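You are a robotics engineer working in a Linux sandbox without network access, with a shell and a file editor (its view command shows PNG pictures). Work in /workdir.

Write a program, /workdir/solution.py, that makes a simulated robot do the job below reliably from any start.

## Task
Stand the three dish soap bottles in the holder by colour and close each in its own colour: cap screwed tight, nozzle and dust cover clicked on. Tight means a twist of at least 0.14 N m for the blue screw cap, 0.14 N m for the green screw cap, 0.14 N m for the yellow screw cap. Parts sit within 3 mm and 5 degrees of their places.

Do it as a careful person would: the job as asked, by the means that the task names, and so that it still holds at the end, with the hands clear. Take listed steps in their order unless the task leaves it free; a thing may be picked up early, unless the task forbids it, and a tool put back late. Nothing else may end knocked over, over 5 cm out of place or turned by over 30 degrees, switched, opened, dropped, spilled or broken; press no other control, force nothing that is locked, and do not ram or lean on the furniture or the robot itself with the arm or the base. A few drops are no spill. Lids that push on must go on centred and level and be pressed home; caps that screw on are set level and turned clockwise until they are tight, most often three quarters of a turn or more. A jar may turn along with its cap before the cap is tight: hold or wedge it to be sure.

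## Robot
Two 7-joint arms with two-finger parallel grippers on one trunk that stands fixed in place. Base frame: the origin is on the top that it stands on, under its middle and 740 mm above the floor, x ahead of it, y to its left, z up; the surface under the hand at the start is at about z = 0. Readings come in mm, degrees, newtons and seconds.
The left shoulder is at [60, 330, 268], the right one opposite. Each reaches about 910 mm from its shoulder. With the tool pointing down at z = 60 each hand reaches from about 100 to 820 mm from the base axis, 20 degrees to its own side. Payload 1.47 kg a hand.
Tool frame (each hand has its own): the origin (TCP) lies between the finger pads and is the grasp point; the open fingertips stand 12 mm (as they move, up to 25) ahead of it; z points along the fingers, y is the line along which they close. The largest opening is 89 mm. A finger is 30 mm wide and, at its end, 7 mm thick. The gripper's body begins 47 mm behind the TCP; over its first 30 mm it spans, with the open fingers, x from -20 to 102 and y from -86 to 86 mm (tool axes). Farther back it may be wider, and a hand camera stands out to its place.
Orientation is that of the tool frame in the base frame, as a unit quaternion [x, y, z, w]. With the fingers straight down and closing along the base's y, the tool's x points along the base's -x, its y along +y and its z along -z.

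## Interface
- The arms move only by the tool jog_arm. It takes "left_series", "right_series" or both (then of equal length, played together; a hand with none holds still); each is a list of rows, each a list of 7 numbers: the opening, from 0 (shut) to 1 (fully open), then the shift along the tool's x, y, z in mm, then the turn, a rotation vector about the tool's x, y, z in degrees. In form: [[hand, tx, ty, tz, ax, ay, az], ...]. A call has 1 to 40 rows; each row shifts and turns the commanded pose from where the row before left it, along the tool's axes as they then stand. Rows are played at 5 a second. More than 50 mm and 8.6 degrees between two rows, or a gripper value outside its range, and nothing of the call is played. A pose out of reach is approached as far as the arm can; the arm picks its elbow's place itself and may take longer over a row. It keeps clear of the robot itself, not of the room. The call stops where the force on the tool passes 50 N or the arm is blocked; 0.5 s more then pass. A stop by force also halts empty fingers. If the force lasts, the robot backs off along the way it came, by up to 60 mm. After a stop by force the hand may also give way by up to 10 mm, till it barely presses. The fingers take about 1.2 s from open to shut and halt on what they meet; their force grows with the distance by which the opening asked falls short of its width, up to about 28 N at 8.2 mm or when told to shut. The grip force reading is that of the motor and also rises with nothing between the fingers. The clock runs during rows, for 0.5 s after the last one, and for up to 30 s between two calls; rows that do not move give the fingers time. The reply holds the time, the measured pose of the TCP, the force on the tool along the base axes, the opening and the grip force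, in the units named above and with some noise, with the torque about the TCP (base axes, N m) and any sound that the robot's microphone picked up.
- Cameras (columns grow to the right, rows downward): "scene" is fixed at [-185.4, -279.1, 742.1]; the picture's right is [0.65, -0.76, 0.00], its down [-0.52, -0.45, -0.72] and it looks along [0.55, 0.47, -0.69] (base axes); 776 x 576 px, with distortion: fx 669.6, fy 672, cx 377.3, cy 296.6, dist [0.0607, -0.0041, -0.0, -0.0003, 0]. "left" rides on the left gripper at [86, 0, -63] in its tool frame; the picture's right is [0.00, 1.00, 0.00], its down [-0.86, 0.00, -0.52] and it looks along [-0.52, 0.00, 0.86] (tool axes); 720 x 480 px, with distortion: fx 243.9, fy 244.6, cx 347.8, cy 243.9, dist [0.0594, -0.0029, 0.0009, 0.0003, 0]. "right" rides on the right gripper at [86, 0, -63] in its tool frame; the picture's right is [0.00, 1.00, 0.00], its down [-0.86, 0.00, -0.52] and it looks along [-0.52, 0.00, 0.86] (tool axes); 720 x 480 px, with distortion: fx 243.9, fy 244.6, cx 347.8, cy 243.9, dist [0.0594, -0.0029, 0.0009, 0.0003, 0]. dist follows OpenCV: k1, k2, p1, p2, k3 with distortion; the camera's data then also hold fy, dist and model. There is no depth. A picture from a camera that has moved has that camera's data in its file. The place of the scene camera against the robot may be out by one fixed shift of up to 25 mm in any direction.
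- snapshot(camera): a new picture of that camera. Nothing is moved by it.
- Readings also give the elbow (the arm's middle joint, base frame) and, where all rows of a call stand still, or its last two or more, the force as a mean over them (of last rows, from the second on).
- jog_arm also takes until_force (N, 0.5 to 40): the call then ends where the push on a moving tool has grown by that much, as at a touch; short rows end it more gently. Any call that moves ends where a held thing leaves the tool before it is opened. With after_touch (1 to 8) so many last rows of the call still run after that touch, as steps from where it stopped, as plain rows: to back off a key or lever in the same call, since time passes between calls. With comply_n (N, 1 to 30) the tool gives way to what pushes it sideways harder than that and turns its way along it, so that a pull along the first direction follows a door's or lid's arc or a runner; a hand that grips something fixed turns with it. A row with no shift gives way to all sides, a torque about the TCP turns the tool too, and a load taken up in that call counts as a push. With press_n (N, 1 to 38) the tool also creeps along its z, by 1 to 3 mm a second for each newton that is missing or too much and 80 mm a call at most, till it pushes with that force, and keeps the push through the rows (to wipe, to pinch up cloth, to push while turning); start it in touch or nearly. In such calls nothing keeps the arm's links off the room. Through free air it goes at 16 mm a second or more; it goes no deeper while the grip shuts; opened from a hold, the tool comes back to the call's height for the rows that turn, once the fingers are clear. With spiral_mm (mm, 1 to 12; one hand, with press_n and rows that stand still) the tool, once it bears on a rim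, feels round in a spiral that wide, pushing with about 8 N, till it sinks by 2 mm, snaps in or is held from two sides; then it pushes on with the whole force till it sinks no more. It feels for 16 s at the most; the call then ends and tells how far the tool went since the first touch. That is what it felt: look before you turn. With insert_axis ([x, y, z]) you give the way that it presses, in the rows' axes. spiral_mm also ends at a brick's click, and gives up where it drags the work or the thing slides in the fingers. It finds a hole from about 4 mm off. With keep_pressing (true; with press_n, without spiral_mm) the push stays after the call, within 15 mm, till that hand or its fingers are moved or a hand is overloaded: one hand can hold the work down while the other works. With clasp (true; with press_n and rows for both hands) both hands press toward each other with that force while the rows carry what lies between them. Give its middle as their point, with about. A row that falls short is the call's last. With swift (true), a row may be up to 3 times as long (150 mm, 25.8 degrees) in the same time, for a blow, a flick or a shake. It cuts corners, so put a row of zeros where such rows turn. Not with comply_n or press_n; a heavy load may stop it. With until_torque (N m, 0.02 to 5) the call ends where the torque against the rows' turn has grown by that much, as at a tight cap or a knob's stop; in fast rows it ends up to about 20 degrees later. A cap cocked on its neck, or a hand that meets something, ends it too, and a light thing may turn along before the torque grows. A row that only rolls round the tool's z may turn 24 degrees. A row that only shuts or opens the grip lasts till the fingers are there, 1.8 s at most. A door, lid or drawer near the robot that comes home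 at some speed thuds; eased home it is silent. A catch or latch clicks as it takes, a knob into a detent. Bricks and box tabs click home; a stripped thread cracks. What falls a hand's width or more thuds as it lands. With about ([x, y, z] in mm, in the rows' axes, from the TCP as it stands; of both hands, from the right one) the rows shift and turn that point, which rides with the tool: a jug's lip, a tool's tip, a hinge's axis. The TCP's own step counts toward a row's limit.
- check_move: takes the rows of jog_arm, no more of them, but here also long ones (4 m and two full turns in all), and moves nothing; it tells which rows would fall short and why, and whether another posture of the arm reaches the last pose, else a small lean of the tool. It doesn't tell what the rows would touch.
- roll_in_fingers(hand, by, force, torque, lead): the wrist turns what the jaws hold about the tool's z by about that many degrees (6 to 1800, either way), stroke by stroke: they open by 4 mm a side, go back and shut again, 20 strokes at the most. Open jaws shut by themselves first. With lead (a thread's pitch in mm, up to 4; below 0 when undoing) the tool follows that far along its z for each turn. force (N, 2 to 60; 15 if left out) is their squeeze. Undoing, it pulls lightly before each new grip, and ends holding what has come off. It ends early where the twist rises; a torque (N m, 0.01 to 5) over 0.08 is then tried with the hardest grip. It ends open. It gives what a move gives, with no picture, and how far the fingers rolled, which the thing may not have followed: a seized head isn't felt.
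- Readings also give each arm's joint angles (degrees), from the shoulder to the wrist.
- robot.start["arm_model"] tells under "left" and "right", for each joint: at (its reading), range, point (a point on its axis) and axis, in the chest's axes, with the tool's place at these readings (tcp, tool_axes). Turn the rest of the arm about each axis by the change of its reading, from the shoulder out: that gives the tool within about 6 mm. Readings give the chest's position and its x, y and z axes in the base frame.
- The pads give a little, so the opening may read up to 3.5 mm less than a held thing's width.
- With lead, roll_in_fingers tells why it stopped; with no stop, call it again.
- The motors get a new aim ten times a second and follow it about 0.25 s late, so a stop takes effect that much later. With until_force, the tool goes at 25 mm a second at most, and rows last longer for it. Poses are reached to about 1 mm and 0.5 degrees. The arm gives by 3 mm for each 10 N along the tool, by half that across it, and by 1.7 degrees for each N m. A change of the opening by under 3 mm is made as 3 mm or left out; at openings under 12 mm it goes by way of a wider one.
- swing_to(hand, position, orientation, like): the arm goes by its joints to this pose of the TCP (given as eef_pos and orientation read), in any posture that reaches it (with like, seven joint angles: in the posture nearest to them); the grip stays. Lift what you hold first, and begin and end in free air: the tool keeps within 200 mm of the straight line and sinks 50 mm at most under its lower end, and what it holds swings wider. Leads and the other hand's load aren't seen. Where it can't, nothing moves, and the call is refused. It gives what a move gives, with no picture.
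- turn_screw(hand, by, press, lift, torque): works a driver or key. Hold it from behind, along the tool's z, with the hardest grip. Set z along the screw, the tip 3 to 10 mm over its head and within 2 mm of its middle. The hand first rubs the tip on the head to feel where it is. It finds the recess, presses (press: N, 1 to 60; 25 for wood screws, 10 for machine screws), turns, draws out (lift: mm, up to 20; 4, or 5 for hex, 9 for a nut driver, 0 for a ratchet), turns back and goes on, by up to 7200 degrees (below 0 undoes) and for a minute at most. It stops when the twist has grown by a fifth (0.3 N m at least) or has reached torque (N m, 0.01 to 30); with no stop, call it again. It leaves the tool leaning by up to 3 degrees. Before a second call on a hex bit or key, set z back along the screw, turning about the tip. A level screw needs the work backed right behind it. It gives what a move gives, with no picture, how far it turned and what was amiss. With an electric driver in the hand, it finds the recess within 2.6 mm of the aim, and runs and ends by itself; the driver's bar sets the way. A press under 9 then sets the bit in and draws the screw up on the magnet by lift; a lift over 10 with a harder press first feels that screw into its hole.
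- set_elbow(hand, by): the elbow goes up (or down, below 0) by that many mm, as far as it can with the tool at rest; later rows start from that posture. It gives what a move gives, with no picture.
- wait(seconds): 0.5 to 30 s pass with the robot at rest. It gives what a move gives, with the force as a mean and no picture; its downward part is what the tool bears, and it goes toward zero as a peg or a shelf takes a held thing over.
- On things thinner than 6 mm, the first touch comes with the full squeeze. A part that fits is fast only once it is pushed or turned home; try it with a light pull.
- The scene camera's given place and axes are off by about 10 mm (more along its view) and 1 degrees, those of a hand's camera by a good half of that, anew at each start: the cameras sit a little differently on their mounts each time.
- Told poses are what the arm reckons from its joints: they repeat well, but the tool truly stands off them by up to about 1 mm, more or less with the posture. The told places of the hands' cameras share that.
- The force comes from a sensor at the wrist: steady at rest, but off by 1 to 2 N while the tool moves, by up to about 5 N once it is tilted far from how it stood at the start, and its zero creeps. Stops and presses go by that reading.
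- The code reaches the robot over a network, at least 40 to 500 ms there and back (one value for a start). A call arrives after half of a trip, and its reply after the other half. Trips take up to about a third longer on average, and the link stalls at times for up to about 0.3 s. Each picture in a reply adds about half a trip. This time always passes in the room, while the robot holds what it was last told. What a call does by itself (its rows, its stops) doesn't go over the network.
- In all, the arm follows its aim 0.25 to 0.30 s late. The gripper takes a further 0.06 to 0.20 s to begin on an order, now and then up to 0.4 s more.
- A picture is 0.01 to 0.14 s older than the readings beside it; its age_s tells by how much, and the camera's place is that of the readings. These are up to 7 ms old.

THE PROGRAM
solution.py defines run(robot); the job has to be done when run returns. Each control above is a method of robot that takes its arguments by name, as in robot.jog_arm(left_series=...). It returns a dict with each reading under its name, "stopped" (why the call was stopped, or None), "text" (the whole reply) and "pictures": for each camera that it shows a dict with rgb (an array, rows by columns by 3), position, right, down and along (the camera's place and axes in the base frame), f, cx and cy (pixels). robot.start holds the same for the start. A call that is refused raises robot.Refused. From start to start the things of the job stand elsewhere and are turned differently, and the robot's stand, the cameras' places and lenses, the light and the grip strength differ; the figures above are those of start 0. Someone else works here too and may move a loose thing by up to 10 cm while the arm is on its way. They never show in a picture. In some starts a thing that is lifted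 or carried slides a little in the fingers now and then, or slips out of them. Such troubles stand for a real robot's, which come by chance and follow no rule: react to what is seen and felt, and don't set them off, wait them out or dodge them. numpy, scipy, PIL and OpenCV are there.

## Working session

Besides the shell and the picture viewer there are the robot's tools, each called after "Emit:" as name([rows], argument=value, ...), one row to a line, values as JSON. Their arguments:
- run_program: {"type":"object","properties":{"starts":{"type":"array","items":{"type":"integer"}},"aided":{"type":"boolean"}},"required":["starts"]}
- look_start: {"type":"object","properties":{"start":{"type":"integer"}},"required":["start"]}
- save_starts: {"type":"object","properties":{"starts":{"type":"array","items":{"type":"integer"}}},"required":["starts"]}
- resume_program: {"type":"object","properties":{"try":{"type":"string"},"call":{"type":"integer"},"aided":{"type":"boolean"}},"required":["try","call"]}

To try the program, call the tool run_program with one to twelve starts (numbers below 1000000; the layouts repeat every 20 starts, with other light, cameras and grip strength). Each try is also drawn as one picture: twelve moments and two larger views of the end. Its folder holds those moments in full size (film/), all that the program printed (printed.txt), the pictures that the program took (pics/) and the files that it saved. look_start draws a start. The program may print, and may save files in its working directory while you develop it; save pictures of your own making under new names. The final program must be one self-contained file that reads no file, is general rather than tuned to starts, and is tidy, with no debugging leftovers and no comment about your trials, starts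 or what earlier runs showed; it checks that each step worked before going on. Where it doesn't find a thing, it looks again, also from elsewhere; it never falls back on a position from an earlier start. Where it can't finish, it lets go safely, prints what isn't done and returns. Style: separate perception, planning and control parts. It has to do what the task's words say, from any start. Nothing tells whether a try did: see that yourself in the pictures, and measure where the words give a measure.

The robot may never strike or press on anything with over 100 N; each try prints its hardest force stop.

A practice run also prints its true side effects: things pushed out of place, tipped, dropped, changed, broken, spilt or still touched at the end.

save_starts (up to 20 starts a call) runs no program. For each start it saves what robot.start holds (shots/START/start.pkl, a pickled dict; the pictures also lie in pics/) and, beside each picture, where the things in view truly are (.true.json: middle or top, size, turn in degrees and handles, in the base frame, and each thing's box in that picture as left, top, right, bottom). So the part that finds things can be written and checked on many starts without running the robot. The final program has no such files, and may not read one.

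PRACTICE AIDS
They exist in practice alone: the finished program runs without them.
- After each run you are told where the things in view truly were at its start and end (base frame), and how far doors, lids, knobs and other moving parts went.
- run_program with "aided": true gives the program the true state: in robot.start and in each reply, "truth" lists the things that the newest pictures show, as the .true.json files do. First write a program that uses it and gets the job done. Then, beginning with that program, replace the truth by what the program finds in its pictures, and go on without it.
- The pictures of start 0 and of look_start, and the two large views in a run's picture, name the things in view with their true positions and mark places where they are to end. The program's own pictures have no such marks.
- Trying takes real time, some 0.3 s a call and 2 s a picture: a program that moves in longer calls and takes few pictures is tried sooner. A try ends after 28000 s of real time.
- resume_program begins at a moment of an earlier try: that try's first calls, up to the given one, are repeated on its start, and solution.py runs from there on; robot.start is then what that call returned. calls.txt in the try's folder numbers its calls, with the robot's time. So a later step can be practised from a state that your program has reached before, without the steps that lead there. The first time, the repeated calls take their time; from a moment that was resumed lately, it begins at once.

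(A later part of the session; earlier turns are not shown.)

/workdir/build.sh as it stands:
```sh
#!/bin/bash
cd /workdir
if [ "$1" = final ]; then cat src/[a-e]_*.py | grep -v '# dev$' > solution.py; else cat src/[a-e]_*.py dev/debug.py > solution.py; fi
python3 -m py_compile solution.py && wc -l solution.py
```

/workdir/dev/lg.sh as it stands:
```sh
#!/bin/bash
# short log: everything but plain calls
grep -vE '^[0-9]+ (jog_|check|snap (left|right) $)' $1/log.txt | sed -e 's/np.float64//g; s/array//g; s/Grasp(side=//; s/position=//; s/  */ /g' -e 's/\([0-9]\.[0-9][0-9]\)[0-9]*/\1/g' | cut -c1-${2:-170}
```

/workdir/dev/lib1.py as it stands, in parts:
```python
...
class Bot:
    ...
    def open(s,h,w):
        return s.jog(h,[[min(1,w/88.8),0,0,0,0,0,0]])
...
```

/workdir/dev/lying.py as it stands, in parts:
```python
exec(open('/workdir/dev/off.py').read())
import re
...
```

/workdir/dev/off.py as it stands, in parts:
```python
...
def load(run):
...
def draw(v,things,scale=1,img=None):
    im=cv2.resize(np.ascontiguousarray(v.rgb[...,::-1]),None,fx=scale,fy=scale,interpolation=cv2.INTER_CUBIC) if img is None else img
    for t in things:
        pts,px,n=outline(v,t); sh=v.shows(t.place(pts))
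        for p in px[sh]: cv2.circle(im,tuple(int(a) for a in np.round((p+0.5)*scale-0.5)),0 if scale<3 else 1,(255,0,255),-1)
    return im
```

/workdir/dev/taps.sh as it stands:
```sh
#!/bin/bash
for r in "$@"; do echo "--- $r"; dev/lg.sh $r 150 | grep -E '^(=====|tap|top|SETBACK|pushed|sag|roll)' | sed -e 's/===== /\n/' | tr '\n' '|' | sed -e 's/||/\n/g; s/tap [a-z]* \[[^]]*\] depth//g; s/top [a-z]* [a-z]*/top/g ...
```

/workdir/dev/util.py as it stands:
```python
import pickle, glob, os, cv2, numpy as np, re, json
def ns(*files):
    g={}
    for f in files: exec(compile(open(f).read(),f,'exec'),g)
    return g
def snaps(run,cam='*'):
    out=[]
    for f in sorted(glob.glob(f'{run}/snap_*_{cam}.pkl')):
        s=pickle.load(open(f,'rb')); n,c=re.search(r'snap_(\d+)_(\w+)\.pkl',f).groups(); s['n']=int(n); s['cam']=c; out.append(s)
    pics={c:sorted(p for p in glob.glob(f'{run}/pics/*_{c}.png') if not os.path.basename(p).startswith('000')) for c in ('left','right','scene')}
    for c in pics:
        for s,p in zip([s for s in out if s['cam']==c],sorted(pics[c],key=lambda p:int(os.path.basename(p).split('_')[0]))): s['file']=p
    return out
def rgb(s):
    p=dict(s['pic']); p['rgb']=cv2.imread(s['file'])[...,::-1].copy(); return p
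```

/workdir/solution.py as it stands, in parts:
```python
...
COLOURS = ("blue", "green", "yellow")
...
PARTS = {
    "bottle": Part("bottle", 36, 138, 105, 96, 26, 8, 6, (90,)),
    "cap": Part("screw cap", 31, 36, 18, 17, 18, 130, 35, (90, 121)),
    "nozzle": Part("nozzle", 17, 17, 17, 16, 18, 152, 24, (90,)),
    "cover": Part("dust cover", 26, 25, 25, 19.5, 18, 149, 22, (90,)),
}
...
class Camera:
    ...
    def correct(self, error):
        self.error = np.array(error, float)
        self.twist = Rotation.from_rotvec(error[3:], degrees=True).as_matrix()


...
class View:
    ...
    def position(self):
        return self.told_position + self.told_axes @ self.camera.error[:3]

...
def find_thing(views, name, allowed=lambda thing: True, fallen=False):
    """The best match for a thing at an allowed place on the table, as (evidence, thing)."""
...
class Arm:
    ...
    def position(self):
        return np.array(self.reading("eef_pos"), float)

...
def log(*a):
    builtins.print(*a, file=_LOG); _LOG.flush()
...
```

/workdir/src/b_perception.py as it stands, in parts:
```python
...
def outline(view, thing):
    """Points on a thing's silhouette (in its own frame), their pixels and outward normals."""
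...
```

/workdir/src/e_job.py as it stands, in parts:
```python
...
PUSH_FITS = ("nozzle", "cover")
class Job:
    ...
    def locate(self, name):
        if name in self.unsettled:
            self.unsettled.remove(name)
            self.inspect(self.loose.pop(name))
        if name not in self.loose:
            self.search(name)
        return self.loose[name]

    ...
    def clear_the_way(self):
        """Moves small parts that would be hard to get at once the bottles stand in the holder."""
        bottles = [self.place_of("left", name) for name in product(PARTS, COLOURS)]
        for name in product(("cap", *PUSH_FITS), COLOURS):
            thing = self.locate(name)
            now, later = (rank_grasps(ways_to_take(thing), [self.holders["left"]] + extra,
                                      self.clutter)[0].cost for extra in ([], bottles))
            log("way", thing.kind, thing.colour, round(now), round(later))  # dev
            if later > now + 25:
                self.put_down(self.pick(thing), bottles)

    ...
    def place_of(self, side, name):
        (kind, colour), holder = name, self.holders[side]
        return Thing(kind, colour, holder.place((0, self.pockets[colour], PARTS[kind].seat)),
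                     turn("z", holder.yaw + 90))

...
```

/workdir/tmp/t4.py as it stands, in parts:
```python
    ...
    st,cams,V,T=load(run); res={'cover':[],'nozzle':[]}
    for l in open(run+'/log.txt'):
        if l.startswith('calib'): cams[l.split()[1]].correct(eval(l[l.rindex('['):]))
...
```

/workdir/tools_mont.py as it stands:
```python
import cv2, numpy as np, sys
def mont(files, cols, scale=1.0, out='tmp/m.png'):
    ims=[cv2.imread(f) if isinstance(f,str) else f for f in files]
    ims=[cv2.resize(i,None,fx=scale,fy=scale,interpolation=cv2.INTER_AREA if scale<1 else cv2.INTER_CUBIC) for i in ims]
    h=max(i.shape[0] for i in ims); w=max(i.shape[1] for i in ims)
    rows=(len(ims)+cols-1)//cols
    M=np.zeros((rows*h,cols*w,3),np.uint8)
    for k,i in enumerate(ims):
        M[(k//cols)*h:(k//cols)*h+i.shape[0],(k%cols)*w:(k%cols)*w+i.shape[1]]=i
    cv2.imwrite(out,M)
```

```bash
cd /workdir && python3 - <<'EOF'
p='/workdir/src/e_job.py'; s=open(p).read()
s=s.replace('''        bottles = [self.place_of("left", name) for name in product(PARTS, COLOURS)]
        for name in product(("cap", *PUSH_FITS), COLOURS):
            thing = self.locate(name)
            now, later''','''        bottles = [self.place_of("left", name) for name in product(PARTS, COLOURS)]
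        things = [self.locate(name) for name in product(PARTS, COLOURS)]
        for thing in (thing for thing in things if thing.kind != "bottle"):
            now, later''')
open(p,'w').write(s)
EOF
./build.sh; python3 -m pyflakes solution.py 2>/dev/null | head; cat > tmp/t.py <<'EOF'
exec(open('/workdir/dev/off.py').read())
# survey regression on stored runs
for run in ['runs/018_start5','runs/018_start10','runs/018_start3']:
    st,cams,V,T=load(run)
    for l in open(run+'/log.txt'):
        if l.startswith('calib'): cams[l.split()[1]].correct(eval(l[l.rindex('['):]))
    vs=V['left'][:8]+V['right'][:8]; t0=time.time(); out=[]
    for name in product(PARTS,COLOURS):
        w,th=find_thing(vs,name); out.append('%.1f/%.1f'%(w,np.linalg.norm(th.position[:2]-T[name]['centre'][:2])))
    print(run,out,time.time()-t0)
EOF
python3 tmp/t.py
```

```text
1520 solution.py
runs/018_start5 ['1.3/0.7', '9.1/1.3', '12.3/1.8', '9.5/1.4', '11.8/1.2', '9.0/0.9', '9.8/1.1', '10.2/0.9', '11.1/1.0', '12.6/0.8', '10.2/0.8', '4.9/0.6'] 9.103525400161743
runs/018_start10 ['8.5/1.2', '5.5/0.9', '5.0/0.6', '9.9/0.9', '13.9/0.8', '12.0/0.9', '12.9/0.9', '8.8/0.8', '12.4/0.6', '14.4/1.1', '12.1/0.9', '8.9/0.5'] 8.287835597991943
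runs/018_start3 ['10.1/2.0', '6.0/0.8', '8.8/1.6', '5.1/1.0', '11.3/1.5', '12.2/1.0', '6.9/1.7', '6.4/1.3', '10.0/1.6', '12.1/1.3', '11.9/1.5', '8.9/0.7'] 9.40455150604248
```

Emit:
run_program(starts=[5,10,15,16,4,7,14], aided=true)

```text
start 5: the simulator could not run this start; take another

start 10: the simulator could not run this start; take another

start 15: the simulator could not run this start; take another

start 16: the simulator could not run this start; take another

start 4: the simulator could not run this start; take another

start 7: the simulator could not run this start; take another

start 14: the program ran to its end; ended at 799 s after 326 calls; force stops 0; side effects: none; picture: runs/023_start14/film.png
truly, at the start (base frame, mm): blue dish soap bottle middle [445.0, -225.0, 69.0], turned 83.0 degrees; green dish soap bottle middle [386.0, 187.0, 69.0], turned -73.0 degrees; yellow dish soap bottle middle [375.0, 294.0, 69.0], turned -118.0 degrees; blue screw cap middle [220.0, 284.0, 18.0], turned -47.0 degrees; blue nozzle middle [139.0, -67.0, 9.0], turned -153.0 degrees; blue dust cover middle [259.0, -16.0, 13.0], turned 36.0 degrees; green screw cap middle [359.0, -222.0, 18.0], turned -162.0 degrees; green dust cover middle [195.0, 10.0, 13.0], turned -62.0 degrees; yellow screw cap middle [269.0, 149.0, 18.0], turned -167.0 degrees; yellow nozzle middle [139.0, -20.0, 9.0], turned 38.0 degrees; yellow dust cover middle [320.0, 202.0, 13.0], turned -27.0 degrees; leaflet middle [556.0, 53.0, 133.0], turned -93.0 degrees; pump barrel middle [360.0, -335.0, 42.0], turned -90.0 degrees; ball cage middle [270.0, -335.0, 9.0], turned -90.0 degrees; gasket middle [337.0, -425.0, 19.0], turned -90.0 degrees;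 valve ball middle [275.0, -425.0, 19.0], turned -90.0 degrees
truly, at the end (base frame, mm): blue dish soap bottle middle [339.0, 85.0, 77.0], turned -90.0 degrees; green dish soap bottle middle [340.0, 0.0, 77.0], turned -89.0 degrees; yellow dish soap bottle middle [340.0, -85.0, 77.0], turned -90.0 degrees; blue screw cap middle [339.0, 85.0, 148.0], turned 42.0 degrees; blue dust cover middle [339.0, 85.0, 161.0], turned -45.0 degrees; green screw cap middle [340.0, 0.0, 148.0], turned 99.0 degrees; green dust cover middle [340.0, 0.0, 161.0], turned -21.0 degrees; yellow screw cap middle [340.0, -85.0, 148.0], turned -24.0 degrees; yellow nozzle middle [340.0, -85.0, 161.0], turned 148.0 degrees; yellow dust cover middle [340.0, -85.0, 161.0], turned -73.0 degrees; leaflet middle [569.0, -590.0, 133.0], turned -90.0 degrees; piston middle [360.0, -660.0, 38.0], turned -90.0 degrees; gasket middle [337.0, -425.0, 19.0], turned -90.0 degrees; valve ball middle [275.0, -425.0, 19.0], turned -90.0 degrees; pump barrel middle [360.0, -335.0, 42.0], turned -90.0 degrees
All three bottles are closed.
```

```bash
cd /workdir; ls -d runs/023*; dev/taps.sh runs/023_start14; dev/lg.sh runs/023_start14 160 | grep -E "^(way|put|SETBACK|real|search|inspect)"; free -m; df -h /workdir | tail -1; du -sh runs
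```

```text
runs/023_start10
runs/023_start14
runs/023_start15
runs/023_start16
runs/023_start4
runs/023_start5
runs/023_start7
--- runs/023_start14
|looking round;making room;b bottle| 31.9|top 0.5;g bottle| 31.6|top -0.3;y bottle| 32.1|top 0.0;b screw cap| 11.4|top 0.1;g screw cap| 11.1|top 0.8;y screw cap| 10.9|top 0.8;b nozzle|sag 0.3| 3.7|p 154.7|top 0.3;g nozzle|sag -0.1| 3.6|p 154.8|top 0.8;y nozzle|sag 0.1| 3.4|p 155.9|top 0.6;b dust cover|sag -0.1| 19.0|p 148.9|top 0.3;g dust cover|sag -0.2| 18.8|p 148.8|top 0.1;y dust cover|sag -0.4| 19.1|p 149.8|top -0.6;withdrawing|;
way cap blue 31 31
way cap green 1 1
way cap yellow 1 2
way nozzle blue 0 0
way nozzle green 51 51
way nozzle yellow 6 6
way cover blue 0 1
way cover green 0 0
way cover yellow 1 1
put 0 Pose(([293.6, 257.9, 31.5]), yaw=150, lean=(-20.0)) strain 1
put 0 Pose(([164.3, 72.5, 31.1]), yaw=210, lean=(-20.0)) strain 0
real time 1788 cpu 117
               total        used        free      shared  buff/cache   available
Mem:            3984         357        3607          13         245        3626
Swap:              0           0           0
/dev/vda        252G  3.2G   78G   4% /
1.7G	runs
```

```bash
cd /workdir && for r in runs/023_start{5,10,15,16,4,7}; do echo $r; ls $r | head -5; tail -n 2 $r/log.txt 2>/dev/null | cut -c1-200; done
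```

```text
runs/023_start5
job_000.pkl
job_041.pkl
job_059.pkl
job_079.pkl
job_090.pkl
253 jog_ r 520.2  [346.5, -187.0, 96.6] yaw-44.8 F [0.0, -0.3, 0.0] Tz 0.01 w 88.8 0.1 q [28, -16, -1, 157, 0, 38, -108] 
254 snap right 
runs/023_start10
job_000.pkl
job_041.pkl
job_059.pkl
job_079.pkl
job_097.pkl
170 jog_ l 517.0  [268.9, 58.9, 66.9] yaw-0.1 F [-0.6, 0.0, 0.2] Tz -0.01 w 34.8 0.0 q [52, -6, 0, 155, 0, 32, -128] 
171 snap left [('yellow screw cap', [340.0, -34.0, 148.0], 0)]
runs/023_start15
job_000.pkl
job_041.pkl
job_062.pkl
job_082.pkl
job_100.pkl
184 jog_ r 498.2  [338.3, 85.1, 217.0] yaw-90.0 F [-0.3, 0.2, 0.0] Tz 0.01 w 16.8 26.8 q [56, 6, 0, 111, 0, 62, -34] 
185 snap right [('blue nozzle', [339.0, 87.0, 197.0], 0)]
runs/023_start16
job_000.pkl
job_041.pkl
job_059.pkl
job_079.pkl
job_097.pkl
176 jog_ l 500.6  [340.7, 84.8, 215.9] yaw89.8 F [0.4, -0.3, -0.4] Tz 0.02 w 17.1 27.9 q [61, -19, -19, 137, -7, 61, -43] 
177 snap left [('blue nozzle', [340.0, 84.0, 196.0], 0)]
runs/023_start4
job_000.pkl
job_041.pkl
job_059.pkl
job_072.pkl
job_114.pkl
tap cap [0. 0.] depth 11.1 off [-0.5 -0.2]
299 roll l 573.2 {'by': 720, 'force': 25, 'lead': 3, 'torque': 0.2} [390.2, 133.6, 159.0] yaw140.2 F [-0.3, 0.0, 0.9] Tz 0.01 w 46.5 0.0 q [28, -11, 2, 141, 2, 50, -11] ['fingers rolled: 542.0', 'stro
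runs/023_start7
job_000.pkl
job_039.pkl
job_057.pkl
job_077.pkl
job_095.pkl
179 jog_ l 503.2  [339.2, -85.1, 204.4] yaw141.5 F [0.0, 0.1, 0.0] Tz 0.03 w 0.0 16.9 q [36, 8, 20, 112, -3, 61, 20] 
180 jog_ l 504.8  [340.9, -85.8, 200.4] yaw141.5 F [-0.2, 0.1, -0.1] Tz 0.03 w 0.0 16.8 q [36, 8, 20, 112, -3, 60, 20] 
```

```bash
cd /workdir && for r in runs/023_start{5,4}; do echo "--- $r"; dev/lg.sh $r 210 | grep -E "^(=====|put|SETBACK|real|search|inspect|shades|top|[0-9]+ snap)" ; done; dev/taps.sh runs/023_start{10,15,16,7}; grep -h "SETBACK" runs/023_start{10,15,16,7}/log.txt
```

```text
--- runs/023_start5
===== looking round
===== making room
===== blue bottle
top bottle blue 0.2
===== green bottle
67 snap left [('blue dish soap bottle', [339.0, 86.0, 77.0], 0)]
top bottle green 0.3
===== yellow bottle
85 snap left [('green dish soap bottle', [341.0, -1.0, 77.0], 0)]
SETBACK yellow bottle it slipped out of the fingers
===== yellow bottle
95 snap left [('yellow dish soap bottle', [296.0, 254.0, 69.0], 0)]
search 2.44 (([296.1, 253. , 69. ]), ([0., 0., 1.]))
inspect 0.65 (([286.9, 261.5, 69. ]), ([0., 0., 1.]))
search 0.38 (([279.9, 300.9, 18. ]), ([-0.3, 1. , 0. ]))
search 0.99 (([298.9, 304.2, 18. ]), ([0.1, 1. , 0. ]))
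search 1.32 (([298.4, 303.1, 18. ]), ([0., 1., 0.]))
134 snap left [('yellow dish soap bottle', [329.0, 270.0, 69.0], 0)]
inspect 0.0 (([350. , 312.7, 28.1]), ([-0.8, 0.6, 0. ]))
search 0.55 (([311.8, 304.3, 18. ]), ([0.3, 1. , 0. ]))
search 0.44 (([312.1, 305.4, 18. ]), ([0.3, 1. , 0. ]))
SETBACK yellow bottle it is nowhere in sight
===== blue screw cap
top cap blue 0.5
===== green screw cap
177 snap right [('blue screw cap', [340.0, 85.0, 148.0], 0)]
put 0 Pose(([ 303.6, -217.9, 31.2]), yaw=210, lean=(-20.0)) strain 1
191 snap right [('green screw cap', [300.0, -221.0, 18.0], 0)]
SETBACK green screw cap it slipped out of the fingers
===== green screw cap
201 snap right [('green screw cap', [105.0, -672.0, 14.0], 122)]
search 1.51 (([ 97.3, -668.3, 13.6]), ([-0.7, -0.4, -0.5]))
inspect 1.79 (([ 103.9, -670.3, 13.6]), ([-0.2, -0.8, -0.5]))
inspected ('cap', 'green') [ 103.9 -670.3 13.6] [-0.2 -0.8 -0.5] {'name': 'green screw cap', 'centre': [105.0, -672.0, 14.0], 'size': [31.0, 31.0, 36.0], 'yaw': 178.0, 'tilt': 122, 'foot_top_z': [-13.0, 40.0]}
put 0 Pose(([ 388.7, -235.2, 27.1]), yaw=300, lean=(56.0)) strain 28
248 snap right [('green screw cap', [390.0, -237.0, 18.0], 0)]
--- runs/023_start4
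===== looking round
===== making room
===== blue bottle
top bottle blue 0.7
===== green bottle
67 snap left [('blue dish soap bottle', [390.0, 134.0, 77.0], 0)]
SETBACK green bottle it slipped out of the fingers
===== green bottle
77 snap left [('green dish soap bottle', [408.0, 291.0, 18.0], 90)]
search 3.0 (([407.8, 291.8, 18. ]), ([1. , 0.1, 0. ]))
inspect 1.27 (([406.4, 291.5, 18. ]), ([1., 0., 0.]))
shades [ 9. 6. -1. 14.]
shades [12. 12. 1.]
inspected ('bottle', 'green') [382.2 290.4 18. ] [-1. -0. -0.] {'name': 'green dish soap bottle', 'centre': [408.0, 291.0, 18.0], 'size': [56.0, 36.0, 138.0], 'yaw': -88.0, 'tilt': 90, 'foot_top_z': [0.0, 36.0]
SETBACK green bottle it isn't where it was
===== green bottle
search 0.75 (([404.5, 293.3, 18. ]), ([1., 0., 0.]))
search 3.72 (([406.9, 292.3, 18. ]), ([1. , 0.1, 0. ]))
inspect 1.32 (([406.2, 291.9, 18. ]), ([1., 0., 0.]))
shades [ 2. 7. 11. 13.]
shades [12. 12. 1.]
inspected ('bottle', 'green') [382.2 290.5 18. ] [-1. -0. -0.] {'name': 'green dish soap bottle', 'centre': [408.0, 291.0, 18.0], 'size': [56.0, 36.0, 138.0], 'yaw': -88.0, 'tilt': 90, 'foot_top_z': [0.0, 36.0]
SETBACK green bottle it isn't where it was
===== green bottle
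search 0.77 (([404.8, 293.2, 18. ]), ([1., 0., 0.]))
search 3.63 (([406.1, 292.3, 18. ]), ([1. , 0.1, 0. ]))
inspect 1.36 (([406.3, 291.8, 18. ]), ([1., 0., 0.]))
shades [ 4. 9. 2. 13.]
shades [12. 12.]
inspected ('bottle', 'green') [382.3 290.6 18. ] [-1. -0. -0.] {'name': 'green dish soap bottle', 'centre': [408.0, 291.0, 18.0], 'size': [56.0, 36.0, 138.0], 'yaw': -88.0, 'tilt': 90, 'foot_top_z': [0.0, 36.0]
SETBACK green bottle it isn't where it was
===== green bottle
search 0.77 (([404.5, 293.4, 18. ]), ([1., 0., 0.]))
search 3.47 (([405.7, 292.3, 18. ]), ([1. , 0.1, 0. ]))
inspect 1.35 (([406.1, 291.6, 18. ]), ([1., 0., 0.]))
shades [18. 10. 4. 13.]
shades [12. 13. 2.]
inspected ('bottle', 'green') [406.2 291.6 18. ] [1. 0. 0.] {'name': 'green dish soap bottle', 'centre': [408.0, 291.0, 18.0], 'size': [56.0, 36.0, 138.0], 'yaw': -88.0, 'tilt': 90, 'foot_top_z': [0.0, 36.0]}
SETBACK green bottle no hand can get at it
===== green bottle
SETBACK green bottle no hand can get at it
===== yellow bottle
top bottle yellow 0.4
===== blue screw cap
277 snap left [('yellow dish soap bottle', [391.0, -34.0, 77.0], 0)]
put 0 Pose(([274.3, 191.2, 30.7]), yaw=195, lean=(-20.0)) strain 2
291 snap left [('blue screw cap', [270.0, 190.0, 18.0], 0)]
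--- runs/023_start10
|looking round;making room;b bottle| 26.1|top 0.7;g bottle| 32.0|top 0.6;y bottle| 25.4|top 0.6;b screw cap| 10.9|top 0.9;g screw cap| 11.3|top 0.7;y screw cap| 11.2|top 0.9;b nozzle|;
--- runs/023_start15
|looking round;making room;b bottle| 5.7| 31.7|top 0.4;g bottle| 32.0|top 0.3;y bottle| 32.4|top 0.3;b screw cap| 10.8|top 0.6;g screw cap| 10.9|top 0.6;y screw cap| 0.1| 10.9|top 0.4;b nozzle|;
--- runs/023_start16
|looking round;making room;b bottle| 32.1|top 0.4;g bottle| 32.0|top 0.5;y bottle| 31.9|top 0.6;b screw cap| 11.0|top 0.8;g screw cap| 11.4|top 0.9;y screw cap| 11.0|top 0.8;b nozzle|;
--- runs/023_start7
|looking round;making room;b bottle| 32.0|top 0.7;g bottle| 32.0|top 1.1;y bottle| 31.9|top 0.9;b screw cap| 10.8|top 1.3;g screw cap| 11.3|top 1.0;y screw cap| 10.7|;
```

```bash
cd /workdir && cat >> dev/off.py <<'EOF'
def loadc(run):
    st,cams,V,T=load(run)
    for l in open(run+'/log.txt'):
        if l.startswith('calib'): cams[l.split()[1]].correct(eval(l[l.rindex('['):]))
    return sorted(V['left']+V['right'],key=lambda v:v.n),T
def sheet(ims,cols,path='tmp/a.png',scale=1):
    ims=[cv2.resize(i,None,fx=scale,fy=scale,interpolation=cv2.INTER_AREA) for i in ims]
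    while len(ims)%cols: ims.append(np.zeros_like(ims[0]))
    cv2.imwrite(path,np.vstack([np.hstack(ims[i:i+cols]) for i in range(0,len(ims),cols)]))
def label(im,t): cv2.putText(im,str(t),(4,22),0,0.8,(0,0,255),2); return im
log=lambda *a: print('   ',*a)
outline.__globals__['log']=log
EOF
cat > tmp/t.py <<'EOF'
exec(open('/workdir/dev/off.py').read())
V,T=loadc('runs/023_start5'); ims=[label(draw(v,[]),v.n) for v in V if 100<v.n<112]
V,T=loadc('runs/023_start4'); ims+=[label(draw(v,[]),v.n) for v in V if 82<v.n<112]
sheet(ims,3,scale=0.65)
EOF
python3 tmp/t.py; dev/lg.sh runs/023_start4 230 | awk '/^===== green bottle/{n++} n==5||n==6' | grep -v "^confirm" | tail -42; grep "check" runs/023_start4/log.txt | grep -v "every row" | tail -12 | cut -c1-250
```

```text
220 swin r 387.9 {'position': [230.0, -110.0, 340.0]} [229.7, -109.8, 340.1] yaw179.9 F [0.0, 0.3, -0.3] Tz 0.02 w 88.8 0.1 q [53, -39, 0, 132, 0, 87, 53] 
222 swin r 392.5 {'position': [300.0, -90.0, 340.0]} [300.0, -89.5, 339.9] yaw0.2 F [0.4, 0.2, -0.3] Tz 0.02 w 88.8 0.0 q [46, -27, 0, 124, 0, 83, -135] 
search 0.77 (([404.5, 293.4, 18. ]), ([1., 0., 0.]))
224 swin r 396.1 {'position': [380.0, -620.0, 380.0]} [379.7, -620.7, 380.6] yaw-180.0 F [0.2, 0.2, -0.3] Tz 0.01 w 88.8 0.0 q [-40, -8, -2, 101, 0, 87, -42] 
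225 swin l 400.2 {'position': [380.0, 620.0, 380.0]} [380.0, 620.2, 380.4] yaw179.8 F [-0.2, 0.2, 0.4] Tz -0.01 w 88.8 0.0 q [-40, -8, -2, 101, 0, 87, -42] 
226 swin l 402.3 {'position': [380.0, 230.0, 340.0]} [379.7, 229.8, 340.1] yaw179.9 F [-0.4, 0.1, 0.5] Tz 0.0 w 88.8 0.1 q [16, -28, 1, 125, 0, 83, 17] 
228 swin l 403.9 {'position': [230.0, 110.0, 340.0]} [229.6, 109.9, 339.3] yaw180.0 F [-0.4, 0.3, 0.3] Tz 0.0 w 88.8 0.1 q [53, -39, -1, 133, 0, 87, 53] 
230 swin l 408.5 {'position': [300.0, 90.0, 340.0]} [300.0, 90.1, 339.8] yaw-0.0 F [-0.3, -0.3, 0.4] Tz 0.01 w 88.8 0.0 q [45, -27, 0, 124, 0, 83, -135] 
search 3.47 (([405.7, 292.3, 18. ]), ([1. , 0.1, 0. ]))
grasp 'left', pose=Pose(([366.3, 269.6, 91. ]), yaw=30, lean=0), opening=88.8, clearance=(29.35), cost=(20.50))
232 swin l 412.3 {'position': [366.26, 269.57, 340.0]} [366.2, 269.7, 339.8] yaw30.0 F [-0.4, -0.2, 0.5] Tz 0.01 w 88.8 0.0 q [13, -32, -1, 128, -1, 84, -138] 
grasp 'left', pose=Pose(([375.8, 401.3, 226. ]), yaw=(285.34), lean=0), opening=88.8, clearance=(81.61), cost=(46.08))
238 swin l 422.5 {'position': [375.77, 401.29, 340.0]} [376.0, 401.1, 339.6] yaw-74.5 F [-0.4, -0.2, 0.6] Tz 0.0 w 88.8 0.0 q [-14, -30, 0, 126, 0, 84, 92] 
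inspect 1.35 (([406.1, 291.6, 18. ]), ([1., 0., 0.]))
grasp 'left', pose=Pose(([365.9, 270.3, 91. ]), yaw=(27.84), lean=0), opening=88.8, clearance=(28.81), cost=(20.56))
244 swin l 432.0 {'position': [365.88, 270.34, 340.0]} [366.1, 270.5, 340.1] yaw28.0 F [-0.3, 0.3, 0.7] Tz 0.01 w 88.8 0.1 q [13, -32, -2, 128, -1, 84, -140] 
grasp 'left', pose=Pose(([506. , 344.4, 226. ]), yaw=(207.84), lean=0), opening=88.8, clearance=(86.95), cost=(51.53))
250 swin l 441.1 {'position': [506.02, 344.37, 340.0]} [506.0, 344.3, 340.4] yaw-152.0 F [0.1, 0.0, 1.1] Tz 0.0 w 88.8 0.2 q [-4, -6, 2, 105, 0, 81, 26] 
shades [18. 10. 4. 13.]
shades [12. 13. 2.]
inspected ('bottle', 'green') [406.2 291.6 18. ] [1. 0. 0.] {'name': 'green dish soap bottle', 'centre': [408.0, 291.0, 18.0], 'size': [56.0, 36.0, 138.0], 'yaw': -88.0, 'tilt': 90, 'foot_top_z': [0.0, 36.0]}
SETBACK green bottle no hand can get at it
===== green bottle
SETBACK green bottle no hand can get at it
===== yellow bottle
grasp 'left', pose=Pose(([420. , 355.4, 108. ]), yaw=(197.53), lean=0), opening=(62.00), clearance=(52.60), cost=(8.22))
256 swin l 447.4 {'position': [420.01, 355.44, 340.0]} [419.9, 355.5, 339.9] yaw-162.4 F [-0.1, 0.1, 0.2] Tz 0.01 w 88.8 0.0 q [-4, -23, 0, 121, 0, 82, 14] 
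held [ -0.1 0. 107.4] 36.03 36.1
tap bottle [0. 0.] depth 31.9 off [ 0.4 -1. ]
top bottle yellow 0.4
===== blue screw cap
grasp 'left', pose=Pose(([190.9, 283.7, 31. ]), yaw=160, lean=-20), opening=(48.97), clearance=(27.92), cost=(34.04))
274 swin l 480.9 {'position': [290.39, 283.69, 340.0]} [290.5, 284.3, 339.8] yaw160.1 F [-0.7, -0.2, 1.1] Tz -0.02 w 0.0 19.9 q [13, -30, 0, 125, -2, 105, -7] 
277 snap left [('yellow dish soap bottle', [391.0, -34.0, 77.0], 0)]
held [ 6.3 0. 30.4] 30.99 31.1
put 0 Pose(([274.3, 191.2, 30.7]), yaw=195, lean=(-20.0)) strain 2
grasp 'left', pose=Pose(([269.5, 190.1, 29.3]), yaw=190, lean=0), opening=(49.00), clearance=(21.06), cost=(1.68))
288 swin l 505.7 {'position': [269.54, 190.07, 340.0]} [269.8, 190.4, 339.9] yaw-169.9 F [0.1, 0.2, 0.7] Tz -0.02 w 49.3 0.0 q [32, -44, 1, 135, 1, 89, 43] 
291 snap left [('blue screw cap', [270.0, 190.0, 18.0], 0)]
held [-0.8 0. 29.1] 30.98 31.1
tap cap [0. 0.] depth 11.1 off [-0.5 -0.2]
299 roll l 573.2 {'by': 720, 'force': 25, 'lead': 3, 'torque': 0.2} [390.2, 133.6, 159.0] yaw140.2 F [-0.3, 0.0, 0.9] Tz 0.01 w 46.5 0.0 q [28, -11, 2, 141, 2, 50, -11] ['fingers rolled: 542.0', 'strokes: 6', 'stopped: the twist a
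```

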